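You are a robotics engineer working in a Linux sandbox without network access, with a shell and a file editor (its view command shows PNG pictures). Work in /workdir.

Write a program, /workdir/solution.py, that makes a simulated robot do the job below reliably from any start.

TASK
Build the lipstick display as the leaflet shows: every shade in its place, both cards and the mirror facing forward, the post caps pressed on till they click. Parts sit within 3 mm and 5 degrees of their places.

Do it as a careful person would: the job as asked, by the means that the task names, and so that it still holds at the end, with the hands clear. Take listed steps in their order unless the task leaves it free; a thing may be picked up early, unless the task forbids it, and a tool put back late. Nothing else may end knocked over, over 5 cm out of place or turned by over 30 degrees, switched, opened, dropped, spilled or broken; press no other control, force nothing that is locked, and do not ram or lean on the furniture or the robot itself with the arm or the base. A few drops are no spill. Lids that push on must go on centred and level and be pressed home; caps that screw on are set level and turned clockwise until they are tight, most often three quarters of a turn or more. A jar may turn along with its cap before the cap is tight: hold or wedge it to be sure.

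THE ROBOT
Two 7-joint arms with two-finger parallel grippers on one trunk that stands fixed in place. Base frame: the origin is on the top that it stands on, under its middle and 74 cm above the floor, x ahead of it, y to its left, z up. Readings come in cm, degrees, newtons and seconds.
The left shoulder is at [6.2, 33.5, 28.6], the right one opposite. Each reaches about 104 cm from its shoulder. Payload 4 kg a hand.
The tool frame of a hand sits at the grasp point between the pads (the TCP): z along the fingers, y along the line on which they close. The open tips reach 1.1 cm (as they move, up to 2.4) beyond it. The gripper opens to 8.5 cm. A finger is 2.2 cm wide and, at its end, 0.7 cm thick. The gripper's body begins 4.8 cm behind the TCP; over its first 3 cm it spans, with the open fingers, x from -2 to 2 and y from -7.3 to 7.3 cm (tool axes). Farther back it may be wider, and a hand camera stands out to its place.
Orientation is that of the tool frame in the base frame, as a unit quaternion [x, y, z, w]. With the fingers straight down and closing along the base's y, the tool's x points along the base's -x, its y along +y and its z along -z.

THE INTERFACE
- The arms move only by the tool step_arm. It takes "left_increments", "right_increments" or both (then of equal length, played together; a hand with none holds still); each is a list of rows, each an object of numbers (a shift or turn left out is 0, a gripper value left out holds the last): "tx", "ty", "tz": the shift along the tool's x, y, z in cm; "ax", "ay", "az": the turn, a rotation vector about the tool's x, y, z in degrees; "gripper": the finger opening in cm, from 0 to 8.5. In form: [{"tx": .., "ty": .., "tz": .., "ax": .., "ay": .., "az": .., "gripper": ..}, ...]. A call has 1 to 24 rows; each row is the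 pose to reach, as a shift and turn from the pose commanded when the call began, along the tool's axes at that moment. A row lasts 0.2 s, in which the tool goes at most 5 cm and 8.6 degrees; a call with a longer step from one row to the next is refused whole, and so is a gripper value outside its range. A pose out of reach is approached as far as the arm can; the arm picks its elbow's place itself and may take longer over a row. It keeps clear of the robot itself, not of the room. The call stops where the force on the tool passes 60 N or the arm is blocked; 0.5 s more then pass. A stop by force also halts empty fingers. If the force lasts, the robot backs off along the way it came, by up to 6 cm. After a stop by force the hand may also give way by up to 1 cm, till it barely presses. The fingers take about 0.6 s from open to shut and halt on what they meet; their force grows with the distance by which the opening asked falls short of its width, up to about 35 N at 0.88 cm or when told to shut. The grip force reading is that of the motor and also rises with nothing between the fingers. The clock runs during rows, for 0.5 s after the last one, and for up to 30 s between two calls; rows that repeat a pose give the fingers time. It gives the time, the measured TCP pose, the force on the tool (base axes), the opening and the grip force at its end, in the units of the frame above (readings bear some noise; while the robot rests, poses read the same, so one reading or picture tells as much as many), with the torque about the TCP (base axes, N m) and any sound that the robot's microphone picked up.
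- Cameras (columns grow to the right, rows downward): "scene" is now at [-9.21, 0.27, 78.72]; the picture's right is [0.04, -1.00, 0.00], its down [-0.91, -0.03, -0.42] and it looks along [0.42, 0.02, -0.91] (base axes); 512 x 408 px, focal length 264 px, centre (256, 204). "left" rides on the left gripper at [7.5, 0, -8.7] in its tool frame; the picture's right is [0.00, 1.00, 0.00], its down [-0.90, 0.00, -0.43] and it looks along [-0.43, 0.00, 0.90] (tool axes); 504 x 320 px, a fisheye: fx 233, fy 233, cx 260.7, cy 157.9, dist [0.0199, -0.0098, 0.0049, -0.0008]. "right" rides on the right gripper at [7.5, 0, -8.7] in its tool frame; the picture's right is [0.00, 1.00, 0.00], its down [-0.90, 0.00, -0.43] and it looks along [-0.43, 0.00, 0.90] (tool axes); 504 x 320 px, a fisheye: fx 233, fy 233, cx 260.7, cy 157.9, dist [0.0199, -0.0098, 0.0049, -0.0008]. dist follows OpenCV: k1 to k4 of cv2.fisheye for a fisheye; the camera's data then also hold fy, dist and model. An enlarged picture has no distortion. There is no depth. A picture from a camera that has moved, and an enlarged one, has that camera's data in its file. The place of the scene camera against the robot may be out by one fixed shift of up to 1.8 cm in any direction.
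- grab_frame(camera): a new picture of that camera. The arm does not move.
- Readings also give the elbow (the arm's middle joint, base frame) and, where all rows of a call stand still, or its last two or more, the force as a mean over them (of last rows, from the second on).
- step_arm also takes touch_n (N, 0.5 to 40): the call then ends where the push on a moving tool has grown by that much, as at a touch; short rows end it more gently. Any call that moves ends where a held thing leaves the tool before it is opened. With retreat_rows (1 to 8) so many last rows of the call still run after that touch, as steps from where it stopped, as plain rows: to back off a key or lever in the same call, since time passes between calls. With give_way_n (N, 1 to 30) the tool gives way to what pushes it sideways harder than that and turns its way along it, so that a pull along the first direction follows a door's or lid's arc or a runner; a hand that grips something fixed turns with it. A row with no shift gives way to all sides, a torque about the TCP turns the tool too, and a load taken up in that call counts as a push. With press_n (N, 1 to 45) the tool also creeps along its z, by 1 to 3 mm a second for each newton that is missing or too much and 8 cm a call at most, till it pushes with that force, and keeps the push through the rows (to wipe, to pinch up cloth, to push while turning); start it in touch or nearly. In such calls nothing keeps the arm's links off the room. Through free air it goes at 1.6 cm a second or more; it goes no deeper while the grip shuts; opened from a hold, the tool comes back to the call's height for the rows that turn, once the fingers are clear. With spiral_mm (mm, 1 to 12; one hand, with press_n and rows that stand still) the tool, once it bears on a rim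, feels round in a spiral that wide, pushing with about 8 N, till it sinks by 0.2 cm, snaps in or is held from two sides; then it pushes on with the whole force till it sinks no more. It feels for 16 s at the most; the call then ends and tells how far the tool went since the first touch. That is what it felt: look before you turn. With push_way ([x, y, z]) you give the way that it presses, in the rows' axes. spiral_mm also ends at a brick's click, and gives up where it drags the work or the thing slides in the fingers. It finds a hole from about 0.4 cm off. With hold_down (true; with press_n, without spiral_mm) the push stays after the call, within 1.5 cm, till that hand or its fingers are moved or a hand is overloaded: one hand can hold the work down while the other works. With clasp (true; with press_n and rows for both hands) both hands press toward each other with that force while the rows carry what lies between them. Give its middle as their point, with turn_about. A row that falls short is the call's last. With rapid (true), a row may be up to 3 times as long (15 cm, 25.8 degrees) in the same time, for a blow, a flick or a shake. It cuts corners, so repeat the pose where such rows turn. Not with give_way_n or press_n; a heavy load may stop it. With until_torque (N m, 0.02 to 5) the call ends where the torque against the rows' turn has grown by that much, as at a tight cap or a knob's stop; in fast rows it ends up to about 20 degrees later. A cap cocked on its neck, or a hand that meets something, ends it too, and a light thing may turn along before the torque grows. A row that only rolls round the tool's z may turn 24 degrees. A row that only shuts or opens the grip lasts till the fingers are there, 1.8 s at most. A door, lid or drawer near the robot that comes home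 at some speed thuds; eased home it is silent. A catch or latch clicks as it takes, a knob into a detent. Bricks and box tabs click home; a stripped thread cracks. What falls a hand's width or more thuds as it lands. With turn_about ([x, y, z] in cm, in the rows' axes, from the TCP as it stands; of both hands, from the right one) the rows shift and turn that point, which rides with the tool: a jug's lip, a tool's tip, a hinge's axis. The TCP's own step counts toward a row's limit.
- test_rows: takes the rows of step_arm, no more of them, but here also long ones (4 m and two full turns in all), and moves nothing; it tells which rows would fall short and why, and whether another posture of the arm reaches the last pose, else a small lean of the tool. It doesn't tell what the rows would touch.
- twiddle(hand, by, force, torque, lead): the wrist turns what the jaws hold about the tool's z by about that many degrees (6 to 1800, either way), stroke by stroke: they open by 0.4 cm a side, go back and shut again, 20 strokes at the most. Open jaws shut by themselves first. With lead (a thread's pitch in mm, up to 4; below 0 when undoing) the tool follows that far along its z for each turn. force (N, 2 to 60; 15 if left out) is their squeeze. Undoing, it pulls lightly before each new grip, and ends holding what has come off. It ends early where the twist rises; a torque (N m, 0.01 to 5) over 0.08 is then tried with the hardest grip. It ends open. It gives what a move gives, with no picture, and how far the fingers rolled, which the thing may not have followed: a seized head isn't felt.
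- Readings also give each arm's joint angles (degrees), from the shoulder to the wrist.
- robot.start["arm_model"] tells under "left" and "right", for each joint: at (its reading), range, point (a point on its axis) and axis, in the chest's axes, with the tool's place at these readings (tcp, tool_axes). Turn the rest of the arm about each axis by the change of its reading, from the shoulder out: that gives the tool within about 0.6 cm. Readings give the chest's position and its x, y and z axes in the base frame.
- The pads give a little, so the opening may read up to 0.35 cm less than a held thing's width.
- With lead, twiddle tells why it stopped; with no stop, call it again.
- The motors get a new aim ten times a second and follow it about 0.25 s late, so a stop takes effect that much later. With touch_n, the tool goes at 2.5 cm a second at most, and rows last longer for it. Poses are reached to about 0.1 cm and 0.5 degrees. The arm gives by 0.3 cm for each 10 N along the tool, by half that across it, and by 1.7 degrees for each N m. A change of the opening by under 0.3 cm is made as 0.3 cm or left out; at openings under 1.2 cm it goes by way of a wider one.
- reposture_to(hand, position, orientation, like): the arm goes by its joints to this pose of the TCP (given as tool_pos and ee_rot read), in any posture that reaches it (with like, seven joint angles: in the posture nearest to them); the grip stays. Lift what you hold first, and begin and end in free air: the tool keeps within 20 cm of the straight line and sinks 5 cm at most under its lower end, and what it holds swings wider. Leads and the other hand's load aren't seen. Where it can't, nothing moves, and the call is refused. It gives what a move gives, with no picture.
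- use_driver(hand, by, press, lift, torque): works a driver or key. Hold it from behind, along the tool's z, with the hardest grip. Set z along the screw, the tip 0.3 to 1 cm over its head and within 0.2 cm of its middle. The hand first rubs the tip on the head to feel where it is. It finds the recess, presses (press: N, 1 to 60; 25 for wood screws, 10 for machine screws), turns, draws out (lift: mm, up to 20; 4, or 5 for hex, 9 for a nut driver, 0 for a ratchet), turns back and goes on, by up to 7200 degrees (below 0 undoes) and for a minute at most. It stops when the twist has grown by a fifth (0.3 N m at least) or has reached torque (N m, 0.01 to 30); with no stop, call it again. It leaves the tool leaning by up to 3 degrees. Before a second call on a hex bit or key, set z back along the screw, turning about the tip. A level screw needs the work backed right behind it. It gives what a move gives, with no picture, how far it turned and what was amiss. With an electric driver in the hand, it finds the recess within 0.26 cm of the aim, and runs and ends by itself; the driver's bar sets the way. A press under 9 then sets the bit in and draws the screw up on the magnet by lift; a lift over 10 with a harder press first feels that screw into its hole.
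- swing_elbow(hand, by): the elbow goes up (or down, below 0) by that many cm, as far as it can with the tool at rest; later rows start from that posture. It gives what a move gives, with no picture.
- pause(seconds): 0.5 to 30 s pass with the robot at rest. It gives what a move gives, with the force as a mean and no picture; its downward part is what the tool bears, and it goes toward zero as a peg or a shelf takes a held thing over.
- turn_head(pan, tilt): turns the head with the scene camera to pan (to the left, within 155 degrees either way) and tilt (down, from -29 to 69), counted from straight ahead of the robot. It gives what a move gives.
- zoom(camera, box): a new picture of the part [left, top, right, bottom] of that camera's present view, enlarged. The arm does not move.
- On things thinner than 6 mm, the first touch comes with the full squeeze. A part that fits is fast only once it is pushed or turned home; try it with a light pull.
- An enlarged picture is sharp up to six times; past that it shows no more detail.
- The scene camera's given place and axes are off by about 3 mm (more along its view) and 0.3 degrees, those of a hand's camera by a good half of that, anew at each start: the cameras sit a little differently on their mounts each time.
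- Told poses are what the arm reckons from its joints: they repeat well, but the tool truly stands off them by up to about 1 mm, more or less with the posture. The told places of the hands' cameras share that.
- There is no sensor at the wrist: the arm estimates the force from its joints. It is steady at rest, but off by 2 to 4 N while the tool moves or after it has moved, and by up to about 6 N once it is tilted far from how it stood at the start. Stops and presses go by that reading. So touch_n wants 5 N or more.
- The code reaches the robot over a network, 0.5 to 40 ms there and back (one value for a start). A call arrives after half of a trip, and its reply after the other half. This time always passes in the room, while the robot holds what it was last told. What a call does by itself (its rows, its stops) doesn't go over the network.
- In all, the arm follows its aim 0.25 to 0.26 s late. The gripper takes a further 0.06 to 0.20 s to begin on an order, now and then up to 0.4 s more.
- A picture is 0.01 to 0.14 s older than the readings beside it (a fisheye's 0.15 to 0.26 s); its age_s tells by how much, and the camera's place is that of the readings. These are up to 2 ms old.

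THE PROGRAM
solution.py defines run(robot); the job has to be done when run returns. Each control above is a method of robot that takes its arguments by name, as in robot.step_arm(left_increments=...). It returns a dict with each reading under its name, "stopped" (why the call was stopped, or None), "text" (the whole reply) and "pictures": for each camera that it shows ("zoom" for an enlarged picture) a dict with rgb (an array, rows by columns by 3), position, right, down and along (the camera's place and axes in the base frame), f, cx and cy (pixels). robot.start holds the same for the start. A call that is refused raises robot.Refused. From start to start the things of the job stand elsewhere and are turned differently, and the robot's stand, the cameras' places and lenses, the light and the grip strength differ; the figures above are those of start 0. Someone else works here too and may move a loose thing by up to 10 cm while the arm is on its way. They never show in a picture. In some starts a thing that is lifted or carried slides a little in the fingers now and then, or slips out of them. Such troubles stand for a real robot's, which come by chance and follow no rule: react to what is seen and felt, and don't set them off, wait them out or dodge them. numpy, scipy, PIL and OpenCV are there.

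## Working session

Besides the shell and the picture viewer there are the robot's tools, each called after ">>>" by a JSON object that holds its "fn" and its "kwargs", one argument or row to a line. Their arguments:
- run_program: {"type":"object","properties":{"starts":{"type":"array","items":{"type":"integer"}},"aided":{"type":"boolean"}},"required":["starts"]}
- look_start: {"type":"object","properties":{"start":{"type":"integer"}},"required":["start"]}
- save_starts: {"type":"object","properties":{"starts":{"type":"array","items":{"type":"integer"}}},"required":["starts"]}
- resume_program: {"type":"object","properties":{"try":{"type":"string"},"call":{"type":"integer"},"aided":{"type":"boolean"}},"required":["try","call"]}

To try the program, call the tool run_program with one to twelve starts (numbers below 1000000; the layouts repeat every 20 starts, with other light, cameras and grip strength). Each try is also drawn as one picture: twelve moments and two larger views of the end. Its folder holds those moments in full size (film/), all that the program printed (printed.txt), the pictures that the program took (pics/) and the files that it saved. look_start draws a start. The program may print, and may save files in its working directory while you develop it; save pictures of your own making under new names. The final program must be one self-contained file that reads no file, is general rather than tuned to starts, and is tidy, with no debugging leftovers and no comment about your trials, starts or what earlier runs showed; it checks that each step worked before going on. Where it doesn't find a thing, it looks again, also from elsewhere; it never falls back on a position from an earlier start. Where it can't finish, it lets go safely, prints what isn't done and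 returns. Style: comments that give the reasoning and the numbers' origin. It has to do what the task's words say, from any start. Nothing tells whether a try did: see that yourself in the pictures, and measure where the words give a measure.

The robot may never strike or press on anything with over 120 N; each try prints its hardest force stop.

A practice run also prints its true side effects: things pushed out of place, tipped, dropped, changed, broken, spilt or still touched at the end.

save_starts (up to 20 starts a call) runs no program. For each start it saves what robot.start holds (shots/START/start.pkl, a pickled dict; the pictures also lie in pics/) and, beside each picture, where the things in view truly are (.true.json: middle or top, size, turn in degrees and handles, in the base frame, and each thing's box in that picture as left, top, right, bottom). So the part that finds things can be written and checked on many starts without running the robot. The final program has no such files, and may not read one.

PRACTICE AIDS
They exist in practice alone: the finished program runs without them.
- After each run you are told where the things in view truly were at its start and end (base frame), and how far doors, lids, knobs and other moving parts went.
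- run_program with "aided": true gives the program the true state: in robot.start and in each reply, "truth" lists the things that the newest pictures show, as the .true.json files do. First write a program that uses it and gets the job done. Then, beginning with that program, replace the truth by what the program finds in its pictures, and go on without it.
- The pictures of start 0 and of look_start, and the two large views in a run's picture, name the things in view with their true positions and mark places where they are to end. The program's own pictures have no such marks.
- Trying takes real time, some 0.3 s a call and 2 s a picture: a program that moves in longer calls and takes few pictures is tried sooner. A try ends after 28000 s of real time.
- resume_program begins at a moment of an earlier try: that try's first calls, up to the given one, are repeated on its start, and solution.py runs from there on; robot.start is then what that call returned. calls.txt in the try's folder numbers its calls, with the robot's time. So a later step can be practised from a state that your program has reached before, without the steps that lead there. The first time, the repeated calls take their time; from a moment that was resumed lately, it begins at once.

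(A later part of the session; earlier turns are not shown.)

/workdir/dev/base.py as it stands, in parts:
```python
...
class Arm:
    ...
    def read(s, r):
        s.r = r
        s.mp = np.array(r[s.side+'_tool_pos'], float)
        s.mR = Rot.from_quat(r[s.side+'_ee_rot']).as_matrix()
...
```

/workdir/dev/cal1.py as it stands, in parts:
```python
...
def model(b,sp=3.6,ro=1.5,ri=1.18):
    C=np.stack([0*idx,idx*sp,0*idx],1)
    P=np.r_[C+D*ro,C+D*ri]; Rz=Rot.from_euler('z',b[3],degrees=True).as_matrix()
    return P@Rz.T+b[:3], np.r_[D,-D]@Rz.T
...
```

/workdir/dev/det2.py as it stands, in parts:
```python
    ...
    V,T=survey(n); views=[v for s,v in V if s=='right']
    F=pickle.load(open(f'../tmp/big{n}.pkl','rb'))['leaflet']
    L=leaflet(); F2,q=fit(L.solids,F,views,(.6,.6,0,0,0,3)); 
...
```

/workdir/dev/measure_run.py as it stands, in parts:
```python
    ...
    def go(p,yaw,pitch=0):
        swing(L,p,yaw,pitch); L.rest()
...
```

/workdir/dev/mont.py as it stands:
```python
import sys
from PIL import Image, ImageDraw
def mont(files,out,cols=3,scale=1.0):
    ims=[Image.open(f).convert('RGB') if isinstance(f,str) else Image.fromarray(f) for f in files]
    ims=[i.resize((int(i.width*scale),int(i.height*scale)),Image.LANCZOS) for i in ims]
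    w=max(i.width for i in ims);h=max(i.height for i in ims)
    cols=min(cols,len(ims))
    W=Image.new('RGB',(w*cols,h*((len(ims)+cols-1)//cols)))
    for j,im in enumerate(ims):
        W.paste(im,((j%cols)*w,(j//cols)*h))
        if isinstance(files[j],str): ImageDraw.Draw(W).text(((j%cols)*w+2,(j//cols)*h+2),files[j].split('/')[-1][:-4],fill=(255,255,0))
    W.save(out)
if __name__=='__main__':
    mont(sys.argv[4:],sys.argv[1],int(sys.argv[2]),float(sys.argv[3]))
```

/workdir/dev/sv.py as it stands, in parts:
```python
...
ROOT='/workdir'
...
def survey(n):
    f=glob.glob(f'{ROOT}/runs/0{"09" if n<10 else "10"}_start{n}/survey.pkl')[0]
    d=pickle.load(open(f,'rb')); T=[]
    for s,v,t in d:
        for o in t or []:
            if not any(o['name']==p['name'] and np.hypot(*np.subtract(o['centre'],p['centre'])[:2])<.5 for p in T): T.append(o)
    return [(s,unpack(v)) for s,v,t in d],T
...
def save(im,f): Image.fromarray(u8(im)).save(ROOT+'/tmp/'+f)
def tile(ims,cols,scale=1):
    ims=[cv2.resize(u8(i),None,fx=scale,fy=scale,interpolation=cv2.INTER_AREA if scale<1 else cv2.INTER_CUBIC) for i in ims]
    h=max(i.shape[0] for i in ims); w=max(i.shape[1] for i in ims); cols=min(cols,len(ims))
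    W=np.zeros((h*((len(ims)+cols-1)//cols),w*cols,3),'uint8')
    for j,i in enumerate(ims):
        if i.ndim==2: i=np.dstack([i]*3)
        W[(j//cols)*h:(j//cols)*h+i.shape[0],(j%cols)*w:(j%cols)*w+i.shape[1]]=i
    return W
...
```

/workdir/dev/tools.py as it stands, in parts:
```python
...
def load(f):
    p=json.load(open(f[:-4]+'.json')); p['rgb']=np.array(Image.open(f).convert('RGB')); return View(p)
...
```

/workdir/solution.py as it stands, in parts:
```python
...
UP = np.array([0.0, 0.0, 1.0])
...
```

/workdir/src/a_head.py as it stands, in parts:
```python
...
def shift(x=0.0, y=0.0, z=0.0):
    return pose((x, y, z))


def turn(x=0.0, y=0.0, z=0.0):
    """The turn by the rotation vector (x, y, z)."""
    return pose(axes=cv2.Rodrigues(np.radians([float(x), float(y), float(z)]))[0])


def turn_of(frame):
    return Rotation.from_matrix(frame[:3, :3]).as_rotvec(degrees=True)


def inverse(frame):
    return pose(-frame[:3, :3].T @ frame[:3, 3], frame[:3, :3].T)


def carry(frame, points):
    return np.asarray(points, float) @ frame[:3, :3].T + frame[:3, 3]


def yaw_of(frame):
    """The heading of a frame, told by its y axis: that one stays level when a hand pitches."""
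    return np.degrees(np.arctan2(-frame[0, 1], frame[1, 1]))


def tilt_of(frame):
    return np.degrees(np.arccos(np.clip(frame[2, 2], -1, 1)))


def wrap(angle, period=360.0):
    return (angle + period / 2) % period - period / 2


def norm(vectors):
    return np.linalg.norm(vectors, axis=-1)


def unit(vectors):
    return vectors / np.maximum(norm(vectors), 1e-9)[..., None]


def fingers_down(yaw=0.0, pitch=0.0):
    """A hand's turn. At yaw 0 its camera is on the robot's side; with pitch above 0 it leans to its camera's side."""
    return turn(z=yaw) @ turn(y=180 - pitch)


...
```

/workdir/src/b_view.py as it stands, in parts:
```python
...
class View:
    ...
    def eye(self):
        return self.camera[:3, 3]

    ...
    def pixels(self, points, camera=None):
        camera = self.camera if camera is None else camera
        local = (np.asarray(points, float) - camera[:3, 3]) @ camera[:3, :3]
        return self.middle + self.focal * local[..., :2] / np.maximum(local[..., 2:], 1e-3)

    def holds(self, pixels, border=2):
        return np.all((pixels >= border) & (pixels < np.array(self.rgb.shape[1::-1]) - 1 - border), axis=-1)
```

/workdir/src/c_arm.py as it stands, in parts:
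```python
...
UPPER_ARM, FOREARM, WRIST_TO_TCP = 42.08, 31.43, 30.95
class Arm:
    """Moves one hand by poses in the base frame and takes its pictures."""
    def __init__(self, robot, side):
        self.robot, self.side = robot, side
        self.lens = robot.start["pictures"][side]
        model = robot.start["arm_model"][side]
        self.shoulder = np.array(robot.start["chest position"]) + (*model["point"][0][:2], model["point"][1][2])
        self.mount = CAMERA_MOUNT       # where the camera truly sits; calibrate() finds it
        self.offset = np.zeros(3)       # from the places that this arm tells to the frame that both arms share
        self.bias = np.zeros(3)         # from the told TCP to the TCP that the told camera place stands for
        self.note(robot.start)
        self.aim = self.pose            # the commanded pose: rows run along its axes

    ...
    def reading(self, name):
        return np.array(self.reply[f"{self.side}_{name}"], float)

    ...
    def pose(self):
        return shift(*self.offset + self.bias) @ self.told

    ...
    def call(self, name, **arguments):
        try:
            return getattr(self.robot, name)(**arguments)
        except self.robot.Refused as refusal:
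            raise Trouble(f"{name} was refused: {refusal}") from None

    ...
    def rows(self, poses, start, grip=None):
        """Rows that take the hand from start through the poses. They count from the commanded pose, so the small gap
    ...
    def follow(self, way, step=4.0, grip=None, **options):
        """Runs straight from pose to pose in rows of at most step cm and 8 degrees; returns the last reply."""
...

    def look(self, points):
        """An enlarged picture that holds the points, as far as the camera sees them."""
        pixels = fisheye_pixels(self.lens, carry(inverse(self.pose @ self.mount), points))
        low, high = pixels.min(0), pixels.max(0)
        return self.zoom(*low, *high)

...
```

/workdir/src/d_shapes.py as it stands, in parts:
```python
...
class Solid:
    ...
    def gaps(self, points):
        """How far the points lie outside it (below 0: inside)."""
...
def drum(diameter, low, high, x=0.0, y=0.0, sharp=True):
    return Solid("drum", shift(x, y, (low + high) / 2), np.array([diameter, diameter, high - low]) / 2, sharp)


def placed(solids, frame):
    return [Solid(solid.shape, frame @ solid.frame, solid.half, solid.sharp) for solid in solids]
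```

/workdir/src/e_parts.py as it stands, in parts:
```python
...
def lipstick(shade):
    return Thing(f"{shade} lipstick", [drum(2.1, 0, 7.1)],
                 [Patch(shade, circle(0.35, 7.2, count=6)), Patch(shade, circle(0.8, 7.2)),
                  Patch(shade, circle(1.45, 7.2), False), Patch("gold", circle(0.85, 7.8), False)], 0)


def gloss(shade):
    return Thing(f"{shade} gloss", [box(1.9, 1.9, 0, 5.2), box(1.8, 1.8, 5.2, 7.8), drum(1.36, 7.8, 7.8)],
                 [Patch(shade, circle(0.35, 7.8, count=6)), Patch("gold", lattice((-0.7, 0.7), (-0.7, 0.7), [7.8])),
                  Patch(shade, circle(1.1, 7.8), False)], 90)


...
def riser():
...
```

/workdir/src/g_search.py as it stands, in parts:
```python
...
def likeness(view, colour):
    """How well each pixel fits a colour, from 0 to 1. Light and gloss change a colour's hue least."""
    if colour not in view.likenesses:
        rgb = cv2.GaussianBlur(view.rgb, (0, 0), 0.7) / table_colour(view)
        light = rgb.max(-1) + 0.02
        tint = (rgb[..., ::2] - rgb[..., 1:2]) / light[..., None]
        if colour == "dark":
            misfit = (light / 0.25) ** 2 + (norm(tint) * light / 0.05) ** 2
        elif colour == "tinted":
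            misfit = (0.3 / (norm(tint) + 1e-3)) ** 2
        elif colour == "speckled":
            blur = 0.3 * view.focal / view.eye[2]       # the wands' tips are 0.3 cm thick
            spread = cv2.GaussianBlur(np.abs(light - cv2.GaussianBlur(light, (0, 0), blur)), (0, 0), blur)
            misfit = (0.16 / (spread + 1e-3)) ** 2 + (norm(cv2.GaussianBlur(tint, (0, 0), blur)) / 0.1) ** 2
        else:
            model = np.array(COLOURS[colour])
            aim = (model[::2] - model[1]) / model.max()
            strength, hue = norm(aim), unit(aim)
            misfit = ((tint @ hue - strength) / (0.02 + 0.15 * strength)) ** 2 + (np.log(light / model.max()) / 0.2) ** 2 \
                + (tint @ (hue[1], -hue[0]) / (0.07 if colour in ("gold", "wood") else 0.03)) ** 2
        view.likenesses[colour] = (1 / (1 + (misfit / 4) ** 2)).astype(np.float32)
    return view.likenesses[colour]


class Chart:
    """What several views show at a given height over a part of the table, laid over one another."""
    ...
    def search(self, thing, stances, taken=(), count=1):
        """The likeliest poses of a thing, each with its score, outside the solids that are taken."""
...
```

View /workdir/tmp/a.png

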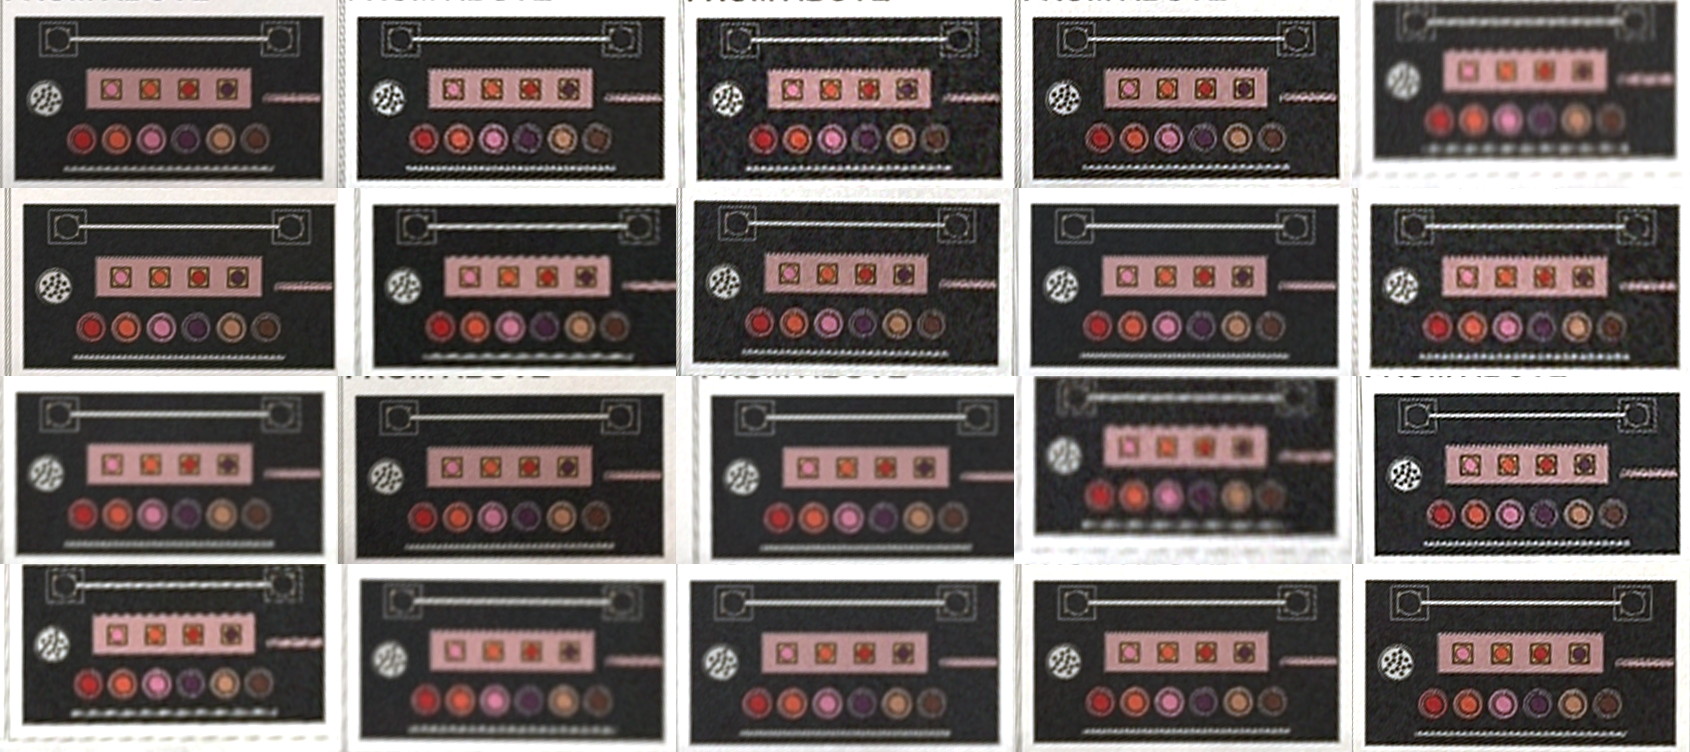

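```bash
cd /workdir/dev && cat > det3.py <<'EOF'
from sv import *
import time
yaws=lambda a,b,s:[turn(z=y) for y in np.arange(a,b,s)]
ims=[]
for n in map(int,sys.argv[2:]):
    t0=time.time()
    V,T=survey(n); views=[v for s,v in V]
    big=pickle.load(open(f'../tmp/big{n}.pkl','rb'))
    taken=placed([box(18,33,-1,10)],big['base'])+placed([box(13,27,-1,18)],big['rack'])+placed([box(16,42,-1,30,x=8)],big['leaflet'])
    taken+=[drum(10,-1,30,6.2,s*33.5) for s in (1,-1)]+[drum(10,-1,30),box(18,5,-1,30,x=-2)]
    C=Chart(views,(-14,-72),(74,76)); line=f'{n}: '; res={}
    for th in [riser()]+[gloss(s) for s in GLOSS_SHADES]+[lipstick(s) for s in LIPSTICK_SHADES]+[pot(),cap()]:
        st=yaws(0,th.period,15 if th.period==90 else 5) if th.period else [np.eye(4)]
        k=2 if 'cap' in th.name else 1
        f=C.search(th,st,taken,count=k+1)
        t=[o for o in T if o['name'].replace(' tester','')==th.name]
        e=norm(f[0][1][:2,3]-t[0]['centre'][:2]) if t else -1
        line+=th.name[:2]+th.name.split()[1][0]+' '+'/'.join(f'{s:.2f}'[1:] for s,_ in f)+('' if e<.6 else f' ERR{e:.1f}')+' '
        for j in range(k):
            taken+=placed(th.solids[:1],f[j][1]); res[th.name+str(j)]=f[j][1]
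            if not t:
                c=f[j][1][:3,3]+[0,0,3]
                v=min([v for v in views if v.holds(v.pixels(c),15)],key=lambda v:abs(norm((v.eye-c)[:2])-10)); u=v.pixels(c).astype(int)
                ims.append(np.pad(v.rgb,((30,30),(30,30),(0,0)))[u[1]:u[1]+60,u[0]:u[0]+60])
    pickle.dump(res,open(f'../tmp/small{n}.pkl','wb'))
    print(line,round(time.time()-t0,1))
save(tile(ims,30),sys.argv[1])
EOF
export OMP_NUM_THREADS=1; python3 det3.py a.png 0 1 2 3 4 5 6 7 8 9 > ../tmp/o1 & python3 det3.py b.png 10 11 12 13 14 15 16 17 18 19 > ../tmp/o2; wait; cat ../tmp/o1 ../tmp/o2; python3 mont.py ../tmp/c.png 1 1 ../tmp/a.png ../tmp/b.png
```

```text
0: glr .86/.48 pig .88/.15 org .89/.31 reg .84/.13 pug .89/.11 rel .85/.37 orl .91/.19 pil .84/.56 pul .87/.11 bel .85/.16 brl .91/.20 wap .88/.56 poc .76/.53/.51  6.9
1: glr .94/.52 pig .91/.14 org .93/.40 reg .87/.13 pug .84/.11 rel .86/.11 orl .90/.26 pil .88/.49 pul .90/.10 bel .80/.24 brl .87/.28 wap .83/.52 poc .75/.66/.57  6.8
2: glr .88/.49 pig .85/.17 org .83/.35 reg .81/.19 pug .78/.10 rel .80/.35 ERR0.7 orl .87/.10 pil .83/.54 pul .81/.11 bel .80/.28 brl .80/.26 wap .87/.62 poc .75/.69/.35  6.9
3: glr .84/.46 pig .83/.17 org .86/.30 reg .74/.12 pug .81/.11 rel .83/.16 orl .92/.18 pil .84/.53 pul .73/.07 bel .79/.25 brl .86/.27 wap .82/.72 poc .63/.61/.48  6.7
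4: glr .91/.51 pig .82/.16 org .86/.44 reg .91/.13 pug .78/.09 rel .92/.08 orl .91/.12 pil .85/.53 pul .77/.11 bel .65/.48 ERR0.7 brl .88/.29 wap .84/.74 ERR0.6 poc .76/.56/.46  6.6
5: glr .82/.49 ERR0.9 pig .75/.17 org .86/.34 reg .81/.11 pug .69/.10 rel .85/.11 orl .85/.18 pil .91/.55 pul .91/.05 bel .82/.21 brl .86/.25 wap .86/.49 ERR0.6 poc .79/.74/.48  6.8
6: glr .93/.51 pig .89/.14 org .83/.37 reg .85/.12 pug .67/.09 rel .83/.08 orl .83/.17 pil .86/.51 pul .81/.05 bel .86/.16 brl .82/.21 wap .87/.54 poc .76/.67/.33  6.6
7: glr .87/.47 ERR0.7 pig .77/.13 org .94/.33 reg .71/.12 pug .72/.14 rel .89/.23 orl .90/.13 pil .87/.53 pul .84/.13 bel .86/.14 brl .88/.28 wap .83/.61 poc .75/.68/.46  6.2
8: glr .94/.53 pig .86/.14 org .93/.34 reg .78/.12 pug .88/.08 rel .87/.24 orl .87/.16 pil .89/.58 pul .60/.07 bel .82/.39 brl .65/.26 wap .77/.62 poc .70/.68/.41  6.7
9: glr .89/.50 pig .90/.15 org .95/.31 reg .86/.11 pug .84/.11 rel .81/.11 orl .86/.33 pil .86/.50 pul .84/.05 bel .83/.23 brl .81/.32 wap .65/.43 poc .65/.56/.42  6.7
10: glr .91/.52 pig .80/.13 org .87/.46 reg .84/.12 pug .69/.16 rel .84/.23 orl .93/.13 pil .90/.55 pul .88/.16 bel .83/.20 brl .51/.19 wap .88/.54 poc .69/.64/.42  6.9
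11: glr .88/.48 pig .80/.18 org .90/.40 reg .80/.12 pug .84/.09 rel .83/.27 orl .80/.22 pil .85/.59 pul .65/.08 bel .74/.23 brl .86/.28 wap .84/.51 ERR0.8 poc .60/.60/.48  6.8
12: glr .89/.49 pig .86/.14 org .89/.45 reg .87/.12 pug .70/.12 rel .91/.09 orl .92/.12 pil .82/.46 pul .66/.28 bel .84/.33 brl .62/.25 wap .78/.50 poc .68/.67/.42  6.7
13: glr .74/.48 pig .71/.13 org .86/.34 reg .69/.14 pug .69/.14 rel .81/.11 orl .90/.18 pil .87/.53 pul .65/.33 bel .75/.34 brl .81/.25 wap .79/.77 poc .75/.62/.50  6.6
14: glr .93/.67 pig .77/.14 org .86/.29 reg .83/.11 pug .84/.11 rel .84/.18 orl .86/.21 pil .89/.51 pul .87/.15 bel .85/.18 brl .86/.25 wap .81/.64 poc .66/.57/.38  6.6
15: glr .89/.55 pig .84/.13 org .89/.37 reg .69/.13 pug .86/.16 rel .87/.20 orl .89/.18 pil .85/.47 pul .31/.19 bel .83/.21 brl .73/.18 wap .79/.57 poc .66/.63/.35  6.7
16: glr .93/.55 pig .74/.13 org .79/.31 reg .66/.13 pug .70/.11 rel .84/.31 orl .76/.20 pil .86/.52 pul .77/.10 bel .73/.22 brl .84/.25 wap .80/.51 poc .56/.54/.45  6.5
17: glr .93/.51 pig .83/.18 org .84/.40 reg .69/.11 pug .79/.09 rel .86/.08 orl .85/.23 pil .91/.57 pul .71/.13 bel .85/.21 brl .66/.25 wap .80/.56 poc .70/.57/.48  6.2
18: glr .91/.54 pig .83/.15 org .81/.47 reg .92/.12 pug .79/.10 rel .92/.10 orl .86/.27 pil .87/.59 pul .75/.08 bel .83/.23 brl .43/.24 ERR0.6 wap .87/.58 ERR0.8 poc .79/.68/.33  6.8
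19: glr .91/.51 pig .70/.11 org .83/.29 reg .67/.11 pug .63/.10 rel .82/.13 orl .83/.13 pil .91/.56 pul .80/.07 bel .85/.27 brl .78/.29 wap .80/.65 poc .69/.59/.57  6.5
```

View /workdir/tmp/c.png

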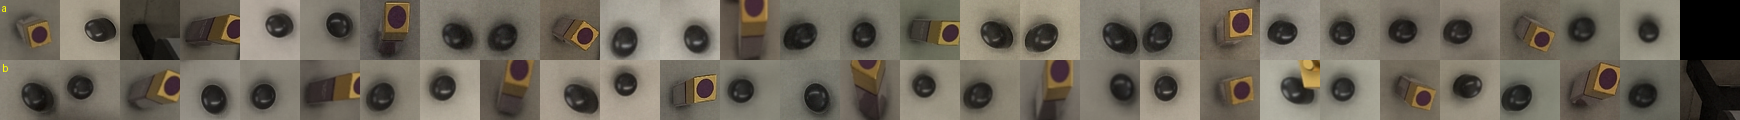

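```bash
cd /workdir && python3 -c "
import pickle,numpy as np
s=pickle.load(open('shots/0/start.pkl','rb'))
for side in ('left','right'):
    m=s['arm_model'][side]
    for k,v in m.items(): print(side,k,v)
print([k for k in s])
"; sed -n 1,12p runs/011_start0/calls.txt | cut -c1-400
```

```text
left at [25.76, 28.76, -16.41, 80.82, 8.18, 71.56, 137.23]
left range [[-175.0, 175.0], [-126.0, 126.0], [-175.0, 175.0], [2.0, 145.0], [-175.0, 175.0], [-117.0, 117.0], [-175.0, 175.0]]
left point [[6.0, 33.0, -12.83], [6.23, 33.48, 0.0], [15.63, 29.66, 18.45], [24.34, 24.78, 36.97], [38.42, 10.84, 30.48], [45.78, 3.99, 27.13], [45.76, 3.96, 10.39]]
left axis [[0.0, 0.0, -1.0], [0.4346, 0.9006, 0.0], [0.4334, -0.2091, 0.8766], [0.64, 0.7562, -0.136], [0.6955, -0.6454, -0.3159], [0.68, 0.7332, -0.001], [-0.0003, -0.001, -1.0]]
left slides [False, False, False, False, False, False, False]
left tcp [45.76, 3.95, -3.82]
left tool_axes [[-1.0, 0.0013, 0.0003], [0.0013, 1.0, -0.001], [-0.0003, -0.001, -1.0]]
right at [-58.83, 22.51, 1.32, 82.17, -0.51, 75.35, -119.82]
right range [[-175.0, 175.0], [-126.0, 126.0], [-175.0, 175.0], [2.0, 145.0], [-175.0, 175.0], [-117.0, 117.0], [-175.0, 175.0]]
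right point [[6.0, -33.0, -12.83], [5.54, -33.28, 0.0], [9.16, -40.5, 19.44], [13.88, -47.07, 38.87], [24.46, -64.25, 33.58], [29.57, -73.13, 30.9], [29.58, -73.12, 14.15]]
right axis [[0.0, 0.0, 1.0], [0.8556, 0.5176, 0.0], [-0.1981, 0.3276, -0.9238], [0.8664, 0.4992, -0.0088], [-0.481, 0.8393, 0.2534], [0.8676, 0.4973, -0.0002], [0.0004, -0.0003, 1.0]]
right slides [False, False, False, False, False, False, False]
right tcp [29.58, -73.11, -0.05]
right tool_axes [[-1.0, 0.0, 0.0004], [0.0, 1.0, 0.0003], [-0.0004, 0.0003, -1.0]]
['stopped', 'text', 'time', 'left_tool_pos', 'left_ee_rot', 'left_ft_force', 'left_ft_torque', 'left_grip_width', 'left_gripper_force', 'left_joint angles', 'left_elbow', 'right_tool_pos', 'right_ee_rot', 'right_ft_force', 'right_ft_torque', 'right_grip_width', 'right_gripper_force', 'right_joint angles', 'right_elbow', 'chest position', 'chest axes', 'head pan, tilt', 'pictures', 'arm_model']
1 1.3 s step_arm
2 2.3 s pause
3 2.3 s zoom
4 3.6 s step_arm
5 4.6 s pause
6 4.6 s zoom
7 4.6 s zoom
8 4.6 s zoom
9 4.7 s zoom
10 7.1 s step_arm
11 8.1 s pause
12 8.1 s zoom
```

```bash
cd /workdir && cat > src/e_parts.py <<'EOF'


def finger_reach(opening):
    """How far the fingertips reach beyond the TCP: they swing on links of 5.75 cm, from 1.1 cm when open to 2.4."""
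    return np.sqrt(5.75 ** 2 - (3.7 - (8.54 - opening) / 2) ** 2) - 3.3


def hand_solids(opening, grown=0.0):
    """The hand in its tool frame, as measured in pictures that the other hand took of it."""
    tip, inner = finger_reach(opening), opening / 2
    solids = [box(3.8, 8.4, -9.7, -4.8), drum(7.5, -13, -9.7), drum(9.2, -31, -13),
              box(2.5, 2.6, -12, -8, x=-4.25),                                      # counterweight
              box(6.1, 2.6, -12.5, -9, x=6.75), box(4.1, 9.2, -18, -13, x=5.75)]    # the two cameras
    for side in (1, -1):
        solids += [box(2.2, 0.7, tip - 0.7, tip, y=side * (inner + 0.35)),
                   box(2.2, 1.35, tip - 4.4, tip - 0.7, y=side * (inner + 0.675)),
                   box(2.8, 2.4, tip - 5.6, tip - 4.3, y=side * (inner + 1.5))]
        # Each finger's two links, as bars between their joints.
        for depth, *joints in ((2.8, (inner + 2.4, tip - 5.1), (6.05, -7.3)),
                               (3.8, (inner + 0.7, tip - 4.6), (1.3, -6.7))):
            start, end = (np.array([0, side * y, z]) for y, z in joints)
            lean = np.degrees(np.arctan2(start[1] - end[1], end[2] - start[2]))
            solids.append(Solid("box", shift(*(start + end) / 2) @ turn(x=lean),
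                                np.array([depth / 2, 0.6, norm(end - start) / 2 + 0.45])))
    return [Solid(solid.shape, solid.frame, solid.half + grown) for solid in solids]


# ---------------------------------------------------------------------------------------------------------------------
# The things of the job, as measured in enlarged pictures. A thing's frame lies at the middle of its foot, with z up
# and its face toward -x.
# ---------------------------------------------------------------------------------------------------------------------

# Red, green and blue as shares of those of the bare table.
COLOURS = {"red": (0.99, 0.30, 0.32), "orange": (1.2, 0.57, 0.46), "pink": (1.18, 0.74, 0.95),
           "purple": (0.5, 0.33, 0.48), "beige": (1.03, 0.76, 0.64), "brown": (0.56, 0.39, 0.34),
           "gold": (1.1, 0.92, 0.55), "rose": (1.11, 0.92, 0.96), "wood": (0.72, 0.6, 0.45)}
# The shades from left to right, as the leaflet's view from above shows them.
LIPSTICK_SHADES = ("red", "orange", "pink", "purple", "beige", "brown")
GLOSS_SHADES = ("pink", "orange", "red", "purple")

BASE_TOP, SOCKET_TOP, RACK_TOP, RACK_FLOOR = 2.6, 3.8, 2.6, 0.5
RINGS = [(-4.2, 9 - 3.6 * i) for i in range(6)]
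SOCKETS = [(6.2, 11.5), (6.2, -11.5)]
RISER_PLACE, POT_PLACE, MIRROR_PLACE, STRIP_PLACE = (1, 0), (0, 12.8), (0, -12.8), (-7.3, 0)
RISER_HOLES = [(0, 6 - 4 * i) for i in range(4)]
RISER_TOP, POST_TOP, HEADER_HEIGHT = 4.4, 16.0, 7.0


@dataclass
class Patch:
    """Points of a thing that show a colour, or with wanted=False points beside it that show any other."""
    colour: str
    points: np.ndarray
    wanted: bool = True


@dataclass
class Grasp:
    hand: np.ndarray        # the tool's pose in the thing's frame
    width: float
    cost: float


@dataclass(eq=False)
class Thing:
    name: str
    solids: list
    patches: list = ()
    grasps: list = ()
    period: float = 360.0       # the turn about z after which it has the same shape; 0 if it is round
    pose: np.ndarray = None     # None till it is found


def circle(radius, z, x=0.0, y=0.0, count=12):
    angles = np.arange(count) * 2 * np.pi / count
    return np.c_[x + radius * np.cos(angles), y + radius * np.sin(angles), np.full(count, z)]


def lattice(xs, ys, zs):
    return np.array(list(itertools.product(xs, ys, zs)), float)


def grasps(width, yaws, heights, pitches=(0, 10, -10, 20, -20, 30, -30, 40, 50), offset=0.0):
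    """Grasps from above with the fingertips at one of the heights (the first holds best), upright or leaning about
    the middle of the pads' last 1.8 cm. offset moves the hand along the thing toward its camera's side."""
    return sorted((Grasp(shift(z=height + 0.9) @ turn(z=yaw) @ shift(x=-offset) @ fingers_down(0, pitch)
                         @ shift(z=0.9 - finger_reach(width)), width, abs(pitch) / 15 + 0.5 * rank)
                   for yaw in yaws for rank, height in enumerate(heights) for pitch in pitches),
                  key=lambda grasp: grasp.cost)


def lipstick(shade):
    return Thing(f"{shade} lipstick", [drum(2.1, 0, 7.1)],
                 [Patch(shade, circle(0.35, 7.2, count=6)), Patch(shade, circle(0.8, 7.2)),
                  Patch(shade, circle(1.45, 7.2), False), Patch(shade, circle(2.2, 7.2), False),
                  Patch("gold", circle(0.85, 7.8), False)],
                 grasps(2.1, [0], (5.0, 5.7)), 0)


def gloss(shade):
    return Thing(f"{shade} gloss", [box(1.9, 1.9, 0, 5.2), box(1.8, 1.8, 5.2, 7.8), drum(1.36, 7.8, 7.8)],
                 [Patch(shade, circle(0.35, 7.8, count=6)), Patch("gold", lattice((-0.7, 0.7), (-0.7, 0.7), [7.8])),
                  Patch(shade, circle(1.1, 7.8), False)],
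                 grasps(1.8, (0, 90, 180, 270), (5.7, 6.3)), 90)


def cap():
    return Thing("post cap", [drum(2.2, 0, 1.3), Solid("ball", shift(z=1.3), np.full(3, 1.1))],
                 [Patch("dark", circle(0.7, 1.3, count=8)), Patch("bare", circle(2.2, 1.3)),
                  Patch("dark", circle(2.2, 1.3), False)],
                 grasps(2.2, [0], [0.25], [0]) + grasps(2.2, [0], [0.65], (20, -20, 30, 40, 50)), 0)


def pot():
    return Thing("wand pot", [drum(3.6, 0, 5.3), drum(3.3, 5.3, 5.3), drum(2.9, 5.3, 6.8, sharp=False)],
                 [Patch("speckled", circle(0.4, 6.0, count=6)), Patch("speckled", circle(1.0, 6.0)),
                  Patch("bare", circle(2.6, 5.3)), Patch("speckled", circle(2.9, 5.3), False),
                  Patch("tinted", circle(1.0, 6.0), False)],
                 grasps(3.6, [0], (3.0, 3.6)), 0)


def riser():
    holes = [y for _, y in RISER_HOLES]
    return Thing("gloss riser", [box(4, 17, 0, RISER_TOP)] + [box(2.04, 2.04, RISER_TOP, RISER_TOP, y=y) for y in holes],
                 [Patch("rose", lattice([x], range(-8, 9, 2), [RISER_TOP])) for x in (-1.5, 1.5)] +
                 [Patch("rose", lattice((-1, 0, 1), [y], [RISER_TOP])) for y in (-7.8, 0, 7.8)] +
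                 [Patch("rose", lattice((-0.5, 0.5), holes, [RISER_TOP]), False),
                  Patch("rose", lattice((-2.6, 2.6), range(-8, 9, 2), [RISER_TOP]), False)],
                 grasps(4.0, (90, 270), [2.7]), 180)


def post():
    """Its groove is on its -y side."""
    return Thing("post", [box(2, 2.4, 0, POST_TOP), drum(0.66, POST_TOP, 16.8),
                          box(0.44, 0.7, POST_TOP, POST_TOP, y=-0.85)],
                 grasps=grasps(2.0, (90, 270), [13.0]))


def card(name, length, height, overlap):
    """Held 4.5 cm off its middle, it shows its whole end to the hand's camera."""
    return Thing(name, [box(0.3, length, 0, height)], grasps=grasps(0.3, (90, 270), [height - overlap], [0], 4.5))


def mirror():
    return Thing("mirror", [box(0.8, 1.38, 0, 6.3), Solid("drum", shift(z=9.2) @ turn(y=90), np.array([2.97, 2.97, 0.4]))],
                 grasps=grasps(0.8, (90, 270), (9.3, 10.0)))


def base():
    solids = [box(17, 32, 0, BASE_TOP), box(4.16, 17.16, BASE_TOP, BASE_TOP, *RISER_PLACE),
              box(0.42, 21.8, BASE_TOP, BASE_TOP, *STRIP_PLACE), drum(3.76, BASE_TOP, BASE_TOP, *POT_PLACE),
              box(0.9, 1.5, BASE_TOP, BASE_TOP, *MIRROR_PLACE)]
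    solids += [drum(diameter, BASE_TOP, BASE_TOP, *place) for place in RINGS for diameter in (2.96, 2.38)]
    for place in SOCKETS:
        solids += [box(3.32, 3.72, BASE_TOP, SOCKET_TOP, *place), box(2.12, 2.52, SOCKET_TOP, SOCKET_TOP, *place)]
    rings = np.vstack([circle(1.34, BASE_TOP, *place) for place in RINGS])
    beyond = np.vstack([circle(1.34, BASE_TOP, -4.2, y) for y in (12.6, -12.6)])
    return Thing("base", solids, [Patch("tinted", rings[i:i + 24]) for i in (0, 24, 48)] +
                 [Patch("tinted", np.vstack([circle(0.6, BASE_TOP, *place, 4) for place in RINGS]), False),
                  Patch("tinted", beyond, False),
                  Patch("dark", lattice((-8, -6.4, -2, 4, 7.5), (-15, -7.2, 0, 7.2, 15), [BASE_TOP]))])


def rack():
    beside = [lattice((-7.5, 7.5), range(-12, 13, 4), [RACK_TOP]), lattice(range(-4, 5, 2), (-14.5, 14.5), [RACK_TOP])]
    return Thing("rack", [box(12, 26, 0, RACK_TOP)],
                 [Patch("wood", lattice((-5.5, -2.5, 2.5, 5.5), ys, [RACK_TOP])) for ys in ((-12, -11), (-4, 4), (11, 12))]
                 + [Patch("wood", np.vstack(beside), False)])


def leaflet():
    """An A3 sheet on a stand, leaning back by 30 degrees. The black view from above, low on its right, marks it."""
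    def on_sheet(ys, zs):
        return carry(turn(y=30), lattice([0], ys, zs))

    across = (-19, -16, -13.4, -11, -7.8)
    return Thing("leaflet", placed([box(2.4, 44, -1, 30.7, x=0.4)], turn(y=30)),
                 [Patch("dark", on_sheet(across, (1.75, 7.5))), Patch("dark", on_sheet((-18.8, -7.8), (2.9, 4.6, 6.35))),
                  Patch("dark", on_sheet((-3, -1, 1, 3), (2.3, 2.9))),
                  Patch("dark", on_sheet((-20.3, -6.2), (1.75, 4.6, 7.5)), False),
                  Patch("dark", on_sheet(across, (0.6, 10.4)), False)])


def robot_body(arms):
    """The arms' columns and the mast of the head, with 0.5 cm to spare."""
    columns = [drum(width, low, high, *arm.shoulder[:2]) for arm in arms
               for width, low, high in ((10.4, 0, 19), (14, 19, 36))]
    pole = Solid("drum", shift(-7.5, 0, 41.5) @ turn(y=-13.4), np.array([2.5, 2.5, 33]))
    return Thing("robot", columns + [drum(11, 0, 4.5), box(19, 6, 0, 11, x=-2), pole], pose=np.eye(4))
EOF
python3 - <<'EOF'
s=open('/workdir/src/g_search.py').read()
s=s.replace("""        elif colour == "tinted":""","""        elif colour == "bare":
            misfit = (np.log(light / 0.95) / 0.2) ** 2 + (norm(tint) / 0.04) ** 2
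        elif colour == "tinted":""")
open('/workdir/src/g_search.py','w').write(s)
EOF
cd dev; export OMP_NUM_THREADS=1; python3 det3.py a.png 0 1 2 3 4 5 6 7 8 9 > ../tmp/o1 & python3 det3.py b.png 10 11 12 13 14 15 16 17 18 19 > ../tmp/o2; wait; cat ../tmp/o1 ../tmp/o2 | sed 's/ glr.* rel/ rel/'; python3 mont.py ../tmp/c.png 1 1 ../tmp/a.png ../tmp/b.png
```

```text
0: rel .81/.33 orl .89/.19 pil .83/.49 pul .85/.10 bel .83/.14 brl .88/.20 wap .90/.65 ERR0.7 poc .89/.82/.52  8.1
1: rel .84/.10 orl .88/.23 pil .86/.40 pul .89/.10 bel .78/.22 brl .85/.28 wap .87/.59 poc .87/.86/.52  8.2
2: rel .77/.31 ERR0.7 orl .87/.10 pil .82/.42 pul .81/.11 bel .78/.26 brl .78/.26 wap .90/.58 poc .88/.86/.54  8.1
3: rel .81/.14 orl .90/.16 pil .82/.43 pul .73/.07 bel .76/.23 brl .85/.27 wap .86/.61 poc .86/.82/.55  7.7
4: rel .91/.08 orl .90/.12 pil .83/.45 pul .76/.11 bel .61/.42 ERR0.8 brl .86/.28 wap .89/.77 ERR0.6 poc .87/.84/.59  7.9
5: rel .83/.10 orl .83/.17 pil .90/.44 pul .91/.05 bel .80/.19 brl .85/.24 wap .89/.69 ERR0.7 poc .87/.87/.46  7.8
6: rel .82/.08 orl .82/.16 pil .85/.43 pul .81/.05 bel .85/.14 brl .81/.20 wap .90/.60 poc .89/.84/.55  7.6
7: rel .87/.21 orl .90/.13 pil .85/.45 pul .82/.12 bel .83/.14 brl .86/.27 wap .87/.57 poc .88/.85/.55  7.9
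8: rel .85/.19 orl .84/.15 pil .86/.47 pul .60/.06 bel .78/.24 brl .64/.25 wap .83/.55 poc .85/.84/.57  7.7
9: rel .80/.10 orl .82/.30 pil .85/.41 pul .84/.05 bel .80/.20 brl .79/.31 wap .73/.54 poc .86/.84/.51  7.7
10: rel .82/.21 orl .92/.13 pil .89/.46 pul .86/.16 bel .80/.18 brl .50/.19 wap .92/.53 ERR0.6 poc .84/.78/.48  8.2
11: rel .82/.25 orl .80/.21 pil .84/.54 pul .65/.08 bel .71/.21 brl .84/.27 wap .88/.61 ERR0.8 poc .88/.87/.56  7.8
12: rel .90/.09 orl .91/.12 pil .81/.40 pul .64/.26 bel .80/.30 brl .61/.24 wap .82/.63 ERR0.7 poc .87/.85/.57  8.1
13: rel .80/.10 orl .89/.18 pil .85/.45 pul .63/.31 bel .71/.26 brl .79/.24 wap .85/.64 poc .89/.85/.50  7.7
14: rel .81/.17 orl .84/.20 pil .88/.41 pul .86/.14 bel .83/.17 brl .84/.23 wap .87/.64 poc .86/.84/.53  8.0
15: rel .85/.19 orl .88/.17 pil .83/.41 pul .31/.18 bel .79/.19 brl .72/.17 wap .85/.55 poc .83/.81/.51  7.8
16: rel .82/.28 orl .74/.18 pil .84/.44 pul .76/.09 bel .70/.19 brl .82/.24 wap .87/.57 ERR0.8 poc .86/.84/.51  7.6
17: rel .85/.08 orl .82/.24 pil .89/.47 pul .70/.13 bel .83/.20 brl .64/.23 wap .85/.55 poc .85/.80/.50  7.9
18: rel .91/.09 orl .84/.25 pil .84/.47 pul .75/.08 bel .81/.22 brl .42/.24 ERR0.6 wap .91/.56 poc .88/.84/.45  8.0
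19: rel .81/.12 orl .82/.12 pil .89/.47 pul .80/.07 bel .82/.24 brl .77/.28 wap .84/.54 poc .86/.85/.52  7.9
```

View /workdir/tmp/c.png

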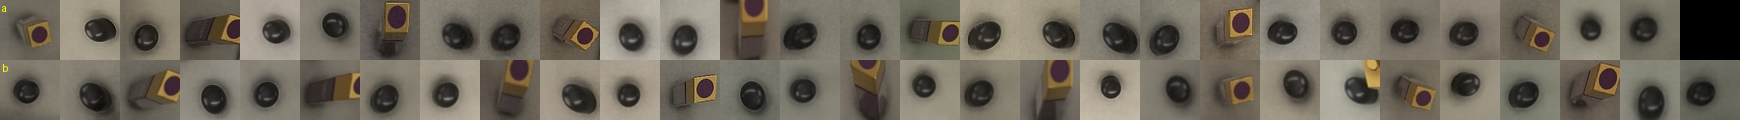

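```bash
cd /workdir && python3 - <<'EOF'
s=open('src/c_arm.py').read()
s=s.replace("""        self.shoulder = np.array(robot.start["chest position"]) + (*model["point"][0][:2], model["point"][1][2])
""","""        self.shoulder = np.array(robot.start["chest position"]) + (*model["point"][0][:2], model["point"][1][2])
        self.sign = 1 if side == "left" else -1
""")
s=s.replace("""    def look(self, points):""",'''    def squeeze(self, opening):
        return self.follow([self.pose], grip=opening)

    def reaches(self, way):
        """Whether the robot says that the hand can pass through these poses from where it stands."""
        answer = self.call("test_rows", **{f"{self.side}_increments": self.rows(way, self.pose)})
        return "fall short" not in answer["text"]

    def wrist_turn(self, hand):
        """How far the last joint stands from the middle of its range with the elbow up; None if out of reach."""
        to_wrist = hand[:3, 3] - WRIST_TO_TCP * hand[:3, 2] - self.shoulder
        reach = norm(to_wrist)
        if not 25.3 < reach < 70 or norm(to_wrist[:2]) < 10:    # the elbow's limit of 145 degrees leaves 24.3 cm
            return None
        along, aside = unit(to_wrist), unit(np.cross(UP, to_wrist))
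        cosine = (UPPER_ARM ** 2 + reach ** 2 - FOREARM ** 2) / (2 * UPPER_ARM * reach)
        forearm = unit(to_wrist - UPPER_ARM * (cosine * along + np.sqrt(1 - cosine ** 2) * np.cross(along, aside)))
        hinge = np.cross(forearm, hand[:3, 2])
        # A wrist that is nearly straight has to spin for a small lean, and it bends by 117 degrees at the most.
        if hinge @ aside < 0.15 or forearm @ hand[:3, 2] < np.cos(np.radians(110)):
            return None
        return np.degrees(np.arctan2(-hinge @ hand[:3, 0], -hinge @ hand[:3, 1]))

    def swing(self, start, goal):
        """Poses that lead round the shoulder from start to goal and keep the last joint inside its range."""
        def polar(hand, wrist_turn):
            place = hand[:3, 3] - self.shoulder
            wrist = place - WRIST_TO_TCP * hand[:3, 2]
            bearing = np.degrees(np.arctan2(place[1], place[0]))
            yaw = bearing + wrap(np.degrees(np.arctan2(wrist[1], wrist[0])) - bearing) + 180 + wrist_turn
            yaw += wrap(yaw_of(hand) - yaw)
            return np.r_[bearing, norm(place[:2]), hand[2, 3], yaw, turn_of(inverse(fingers_down(yaw)) @ hand)]

        first = polar(start, -self.sign * self.reading("joint angles")[6])
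        change = polar(goal, self.wrist_turn(goal) or 0) - first
        length = norm([np.radians(change[0]) * (first[1] + max(change[1], 0)), change[1], change[2]])
        count = int(max(length / 3.8, norm(change[3:]) / 7.5)) + 1
        return [shift(*self.shoulder[:2]) @ turn(z=bearing) @ shift(radius, 0, z) @ fingers_down(yaw - bearing) @ turn(*lean)
                for bearing, radius, z, yaw, *lean in first + np.outer(np.arange(1, count + 1) / count, change)]

    def look(self, points):''')
open('src/c_arm.py','w').write(s)
s=open('src/e_parts.py').read()
s=s.replace("""    pose: np.ndarray = None     # None till it is found
""","""    pose: np.ndarray = None     # None till it is found

    @cached_property
    def skin(self):
        spacing = 0.5 if max(solid.half.max() for solid in self.solids) < 20 else 1.5
        return np.vstack([solid.skin(spacing) for solid in self.solids if solid.half.all()])

    @cached_property
    def corners(self):
        return lattice(*zip(self.skin.min(0), self.skin.max(0)))

    def spins(self, step=15):
        \"\"\"The turns that make no difference to how it is held or placed.\"\"\"
        return [turn(z=yaw) for yaw in range(0, 360, {0: step, 180: 180}.get(self.period, 360))]
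""")
open('src/e_parts.py','w').write(s)
EOF
cat > src/h_plan.py <<'EOF'


# ---------------------------------------------------------------------------------------------------------------------
# Choosing arm, grasp and way
# ---------------------------------------------------------------------------------------------------------------------

LET_GO = 0.6        # the fingers open by this much more than a thing's width to let go of it
OVER_PARTS = 9.5    # whatever travels stays above this height: the tallest loose part is 7.8 cm


def cloud_of(things):
    return np.vstack([carry(thing.pose, thing.skin) for thing in things if thing.pose is not None])


def lowest(solids, hand):
    return min(frame[2, 3] - np.abs(frame[2, :3]) @ solid.half for solid in solids for frame in [hand @ solid.frame])


def clearance(solids, hand, cloud, enough=1.0):
    """The gap between solids that ride on the hand and the cloud's points, or enough if it is wider."""
    if lowest(solids, hand) < 0.1:
        return -1.0
    local = carry(inverse(hand), cloud[norm(cloud[:, :2] - hand[:2, 3]) < 32])
    local = local[norm(local[:, :2]) < 19]
    for solid in solids:
        near = local[np.abs(local - solid.frame[:3, 3]).max(-1) < norm(solid.half) + enough]
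        enough = min(enough, solid.gaps(near).min(initial=enough))
        if enough < 0:
            break
    return enough


def strain(arm, hand, opening, cloud):
    """How awkward a pose is for an arm, by the room around the hand and by its posture; infinite if it can't be."""
    turns = [arm.wrist_turn(shift(z=rise) @ hand) for rise in (0, 4, 8)]
    if None in turns or max(np.abs(turns)) > 165:
        return np.inf
    gap = clearance(hand_solids(opening), hand, cloud)
    if gap < 0.12:
        return np.inf
    return 6 * (1 - gap) ** 2 + (turns[0] / 200) ** 2 + norm(hand[:2, 3] - arm.shoulder[:2]) / 50


@dataclass
class Plan:
    arm: Arm
    grasp: Grasp
    spin: np.ndarray        # the thing's turn about its own axis that the grasp counts from
    opening: float
    place: np.ndarray       # where the thing, so turned, is to end
    cost: float


def plan_move(arms, thing, place, cloud, entry=np.eye(4)):
    """The least awkward way to take a thing and bring it to a place, or None. entry is its pose, in the frame of
    that place, when it is let go."""
    best = Plan(None, None, None, 0, None, np.inf)
    for grasp, arm in itertools.product(thing.grasps, arms):
        if grasp.cost >= best.cost:
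            break
        put, goal = min(((strain(arm, place @ entry @ spin @ grasp.hand, grasp.width + LET_GO, cloud), spin)
                         for spin in thing.spins()), key=lambda pair: pair[0])
        for (extra, toll), spin in itertools.product(((2.0, 0), (1.1, 1.0)), thing.spins()):
            cost = grasp.cost + put + toll
            if cost < best.cost:
                cost += strain(arm, thing.pose @ spin @ grasp.hand, grasp.width + extra, cloud)
            if cost < best.cost:
                best = Plan(arm, grasp, spin, grasp.width + extra, place @ goal, cost)
    return best if best.arm else None


def plan_way(arm, goal, solids, cloud, floor=OVER_PARTS):
    """Straight up, round the shoulder and straight down, as low as leaves 2 cm all round; None if there is no way."""
    start = arm.pose
    for height in np.arange(max(start[2, 3], goal[2, 3]), 48, 1.5):
        first, last = (shift(z=height - hand[2, 3]) @ hand for hand in (start, goal))
        way = [first] + arm.swing(first, last)
        if all(arm.wrist_turn(hand) is not None and lowest(solids, hand) > floor for hand in way[1:]) and \
                all(clearance(solids, hand, cloud, 2.1) > 2 for hand in way):
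            return way
    return None
EOF
cat > dev/t_plan.py <<'EOF'
from sv import *
import time
class FakeRobot:
    def __init__(s,n): s.start=pickle.load(open(f'{ROOT}/shots/{n}/start.pkl','rb'))
R=FakeRobot(0); arms=[Arm(R,s) for s in ('left','right')]
for a in arms: print(a.side,a.wrist_turn(a.pose),-a.sign*a.reading('joint angles')[6],a.shoulder)
for n in map(int,sys.argv[1:]):
    t0=time.time()
    V,T=survey(n); big=pickle.load(open(f'../tmp/big{n}.pkl','rb')); sm=pickle.load(open(f'../tmp/small{n}.pkl','rb'))
    B,K,Lf=base(),rack(),leaflet(); B.pose,K.pose,Lf.pose=big['base'],big['rack'],big['leaflet']
    def at(t,p): t.pose=p; return t
    P=[at(post(),K.pose@shift(0,y,.5)) for y in (8.5,2.5)]
    H=at(card('header',21.7,7,2.2),K.pose@shift(4.3,0,.5)); S=at(card('strip',21.6,3.8,1.4),K.pose@shift(-4.3,0,.5)); M=at(mirror(),K.pose@shift(0,-7,.5))
    get=lambda t,j=0: at(t,sm[t.name+str(j)])
    C=[get(cap(),j) for j in (0,1)]; Ri=get(riser()); Gl=[get(gloss(s)) for s in GLOSS_SHADES]; Li=[get(lipstick(s)) for s in LIPSTICK_SHADES]; Po=get(pot())
    for g in Gl: g.pose=g.pose@turn(z=wrap(yaw_of(g.pose),90)-yaw_of(g.pose))
    things=[B,K,Lf,robot_body(arms),*P,H,S,M,*C,Ri,*Gl,*Li,Po]
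    I=np.eye(4)
    steps=[(P[0],shift(*SOCKETS[0],.8),I),(P[1],shift(*SOCKETS[1],.8)@turn(z=180),I),(H,shift(6.2,0,9.8),I)]+[(c,shift(*s,16.8),I) for c,s in zip(C,SOCKETS)]
    steps+=[(Ri,shift(1,0,.8),shift(z=1.2)@turn(y=-8.6))]+[(g,shift(1,h[1],2.8),I) for g,h in zip(Gl,RISER_HOLES)]+[(S,shift(*STRIP_PLACE,1.6),I),(M,shift(*MIRROR_PLACE,.8),I),(Po,shift(*POT_PLACE,.8),I)]+[(l,shift(*r,.8),I) for l,r in zip(Li,RINGS)]
    line=f'{n}:'
    for t,pl,en in steps:
        cl=cloud_of([o for o in things if o is not t])
        p=plan_move(arms,t,B.pose@pl,cl,en)
        if p is None: line+=f' {t.name}:NONE{t.pose[:2,3].round(0)}'
        else:
            h=p.place@en@p.grasp.hand; k=t.pose@p.spin@p.grasp.hand
            if len(sys.argv)==2: print(t.name,p.arm.side,'pick',round(yaw_of(k)),'put',round(yaw_of(h)),'tilt',round(180-tilt_of(h)),'cost',round(p.cost,1),'gap',round(clearance(hand_solids(p.opening),k,cl),2),round(clearance(hand_solids(p.grasp.width+.6),h,cl),2),p.opening)
            line+=f' {p.arm.side[0]}{180-tilt_of(k):.0f}:{p.cost:.0f}'
        t.pose=B.pose@pl
    print(line,round(time.time()-t0))
EOF
cd dev; python3 t_plan.py 0
```

```text
left 144.06084486066783 -137.2 [ 6.   32.99 28.57]
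right 120.41870250575465 -119.8 [  6.   -33.01  28.57]
post left pick 90 put 90 tilt 0 cost 1.9 gap 1.0 1.0 4.0
post left pick -90 put 90 tilt 0 cost 2.1 gap 1.0 1.0 4.0
header left pick -90 put -90 tilt 0 cost 2.3 gap 1.0 1.0 2.3
post cap left pick 180 put 90 tilt 0 cost 3.5 gap 1.0 0.49 4.2
post cap right pick -150 put -90 tilt 0 cost 3.2 gap 1.0 0.49 4.2
gloss riser right pick -60 put -90 tilt 13 cost 6.6 gap 1.0 -1.12 6.0
pink gloss right pick 180 put 180 tilt 0 cost 1.6 gap 1.0 1.0 3.8
orange gloss right pick -165 put 180 tilt 0 cost 2.9 gap 1.0 0.55 3.8
red gloss right pick -165 put 180 tilt 0 cost 2.7 gap 1.0 0.55 3.8
purple gloss right pick -165 put 180 tilt 0 cost 2.6 gap 1.0 0.55 3.8
strip left pick -90 put -90 tilt 0 cost 4.9 gap 0.31 1.0 2.3
mirror right pick -90 put -90 tilt 20 cost 3.8 gap 1.0 0.85 2.8
wand pot left pick -135 put -60 tilt 10 cost 2.2 gap 1.0 1.0 5.6
red lipstick left pick -135 put 150 tilt 0 cost 2.1 gap 1.0 1.0 4.1
orange lipstick right pick 45 put -120 tilt 10 cost 3.0 gap 1.0 0.85 4.1
pink lipstick left pick 90 put 60 tilt 10 cost 2.8 gap 1.0 0.75 4.1
purple lipstick right pick 180 put -60 tilt 10 cost 2.4 gap 1.0 0.73 4.1
beige lipstick right pick -120 put -60 tilt 10 cost 2.6 gap 1.0 0.85 4.1
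brown lipstick right pick 150 put -60 tilt 10 cost 2.5 gap 1.0 0.8 4.1
0: l0:2 l0:2 l0:2 l0:3 r0:3 r10:7 r0:2 r0:3 r0:3 r0:3 l0:5 r20:4 l10:2 l0:2 r10:3 l10:3 r10:2 r10:3 r10:2 41
```

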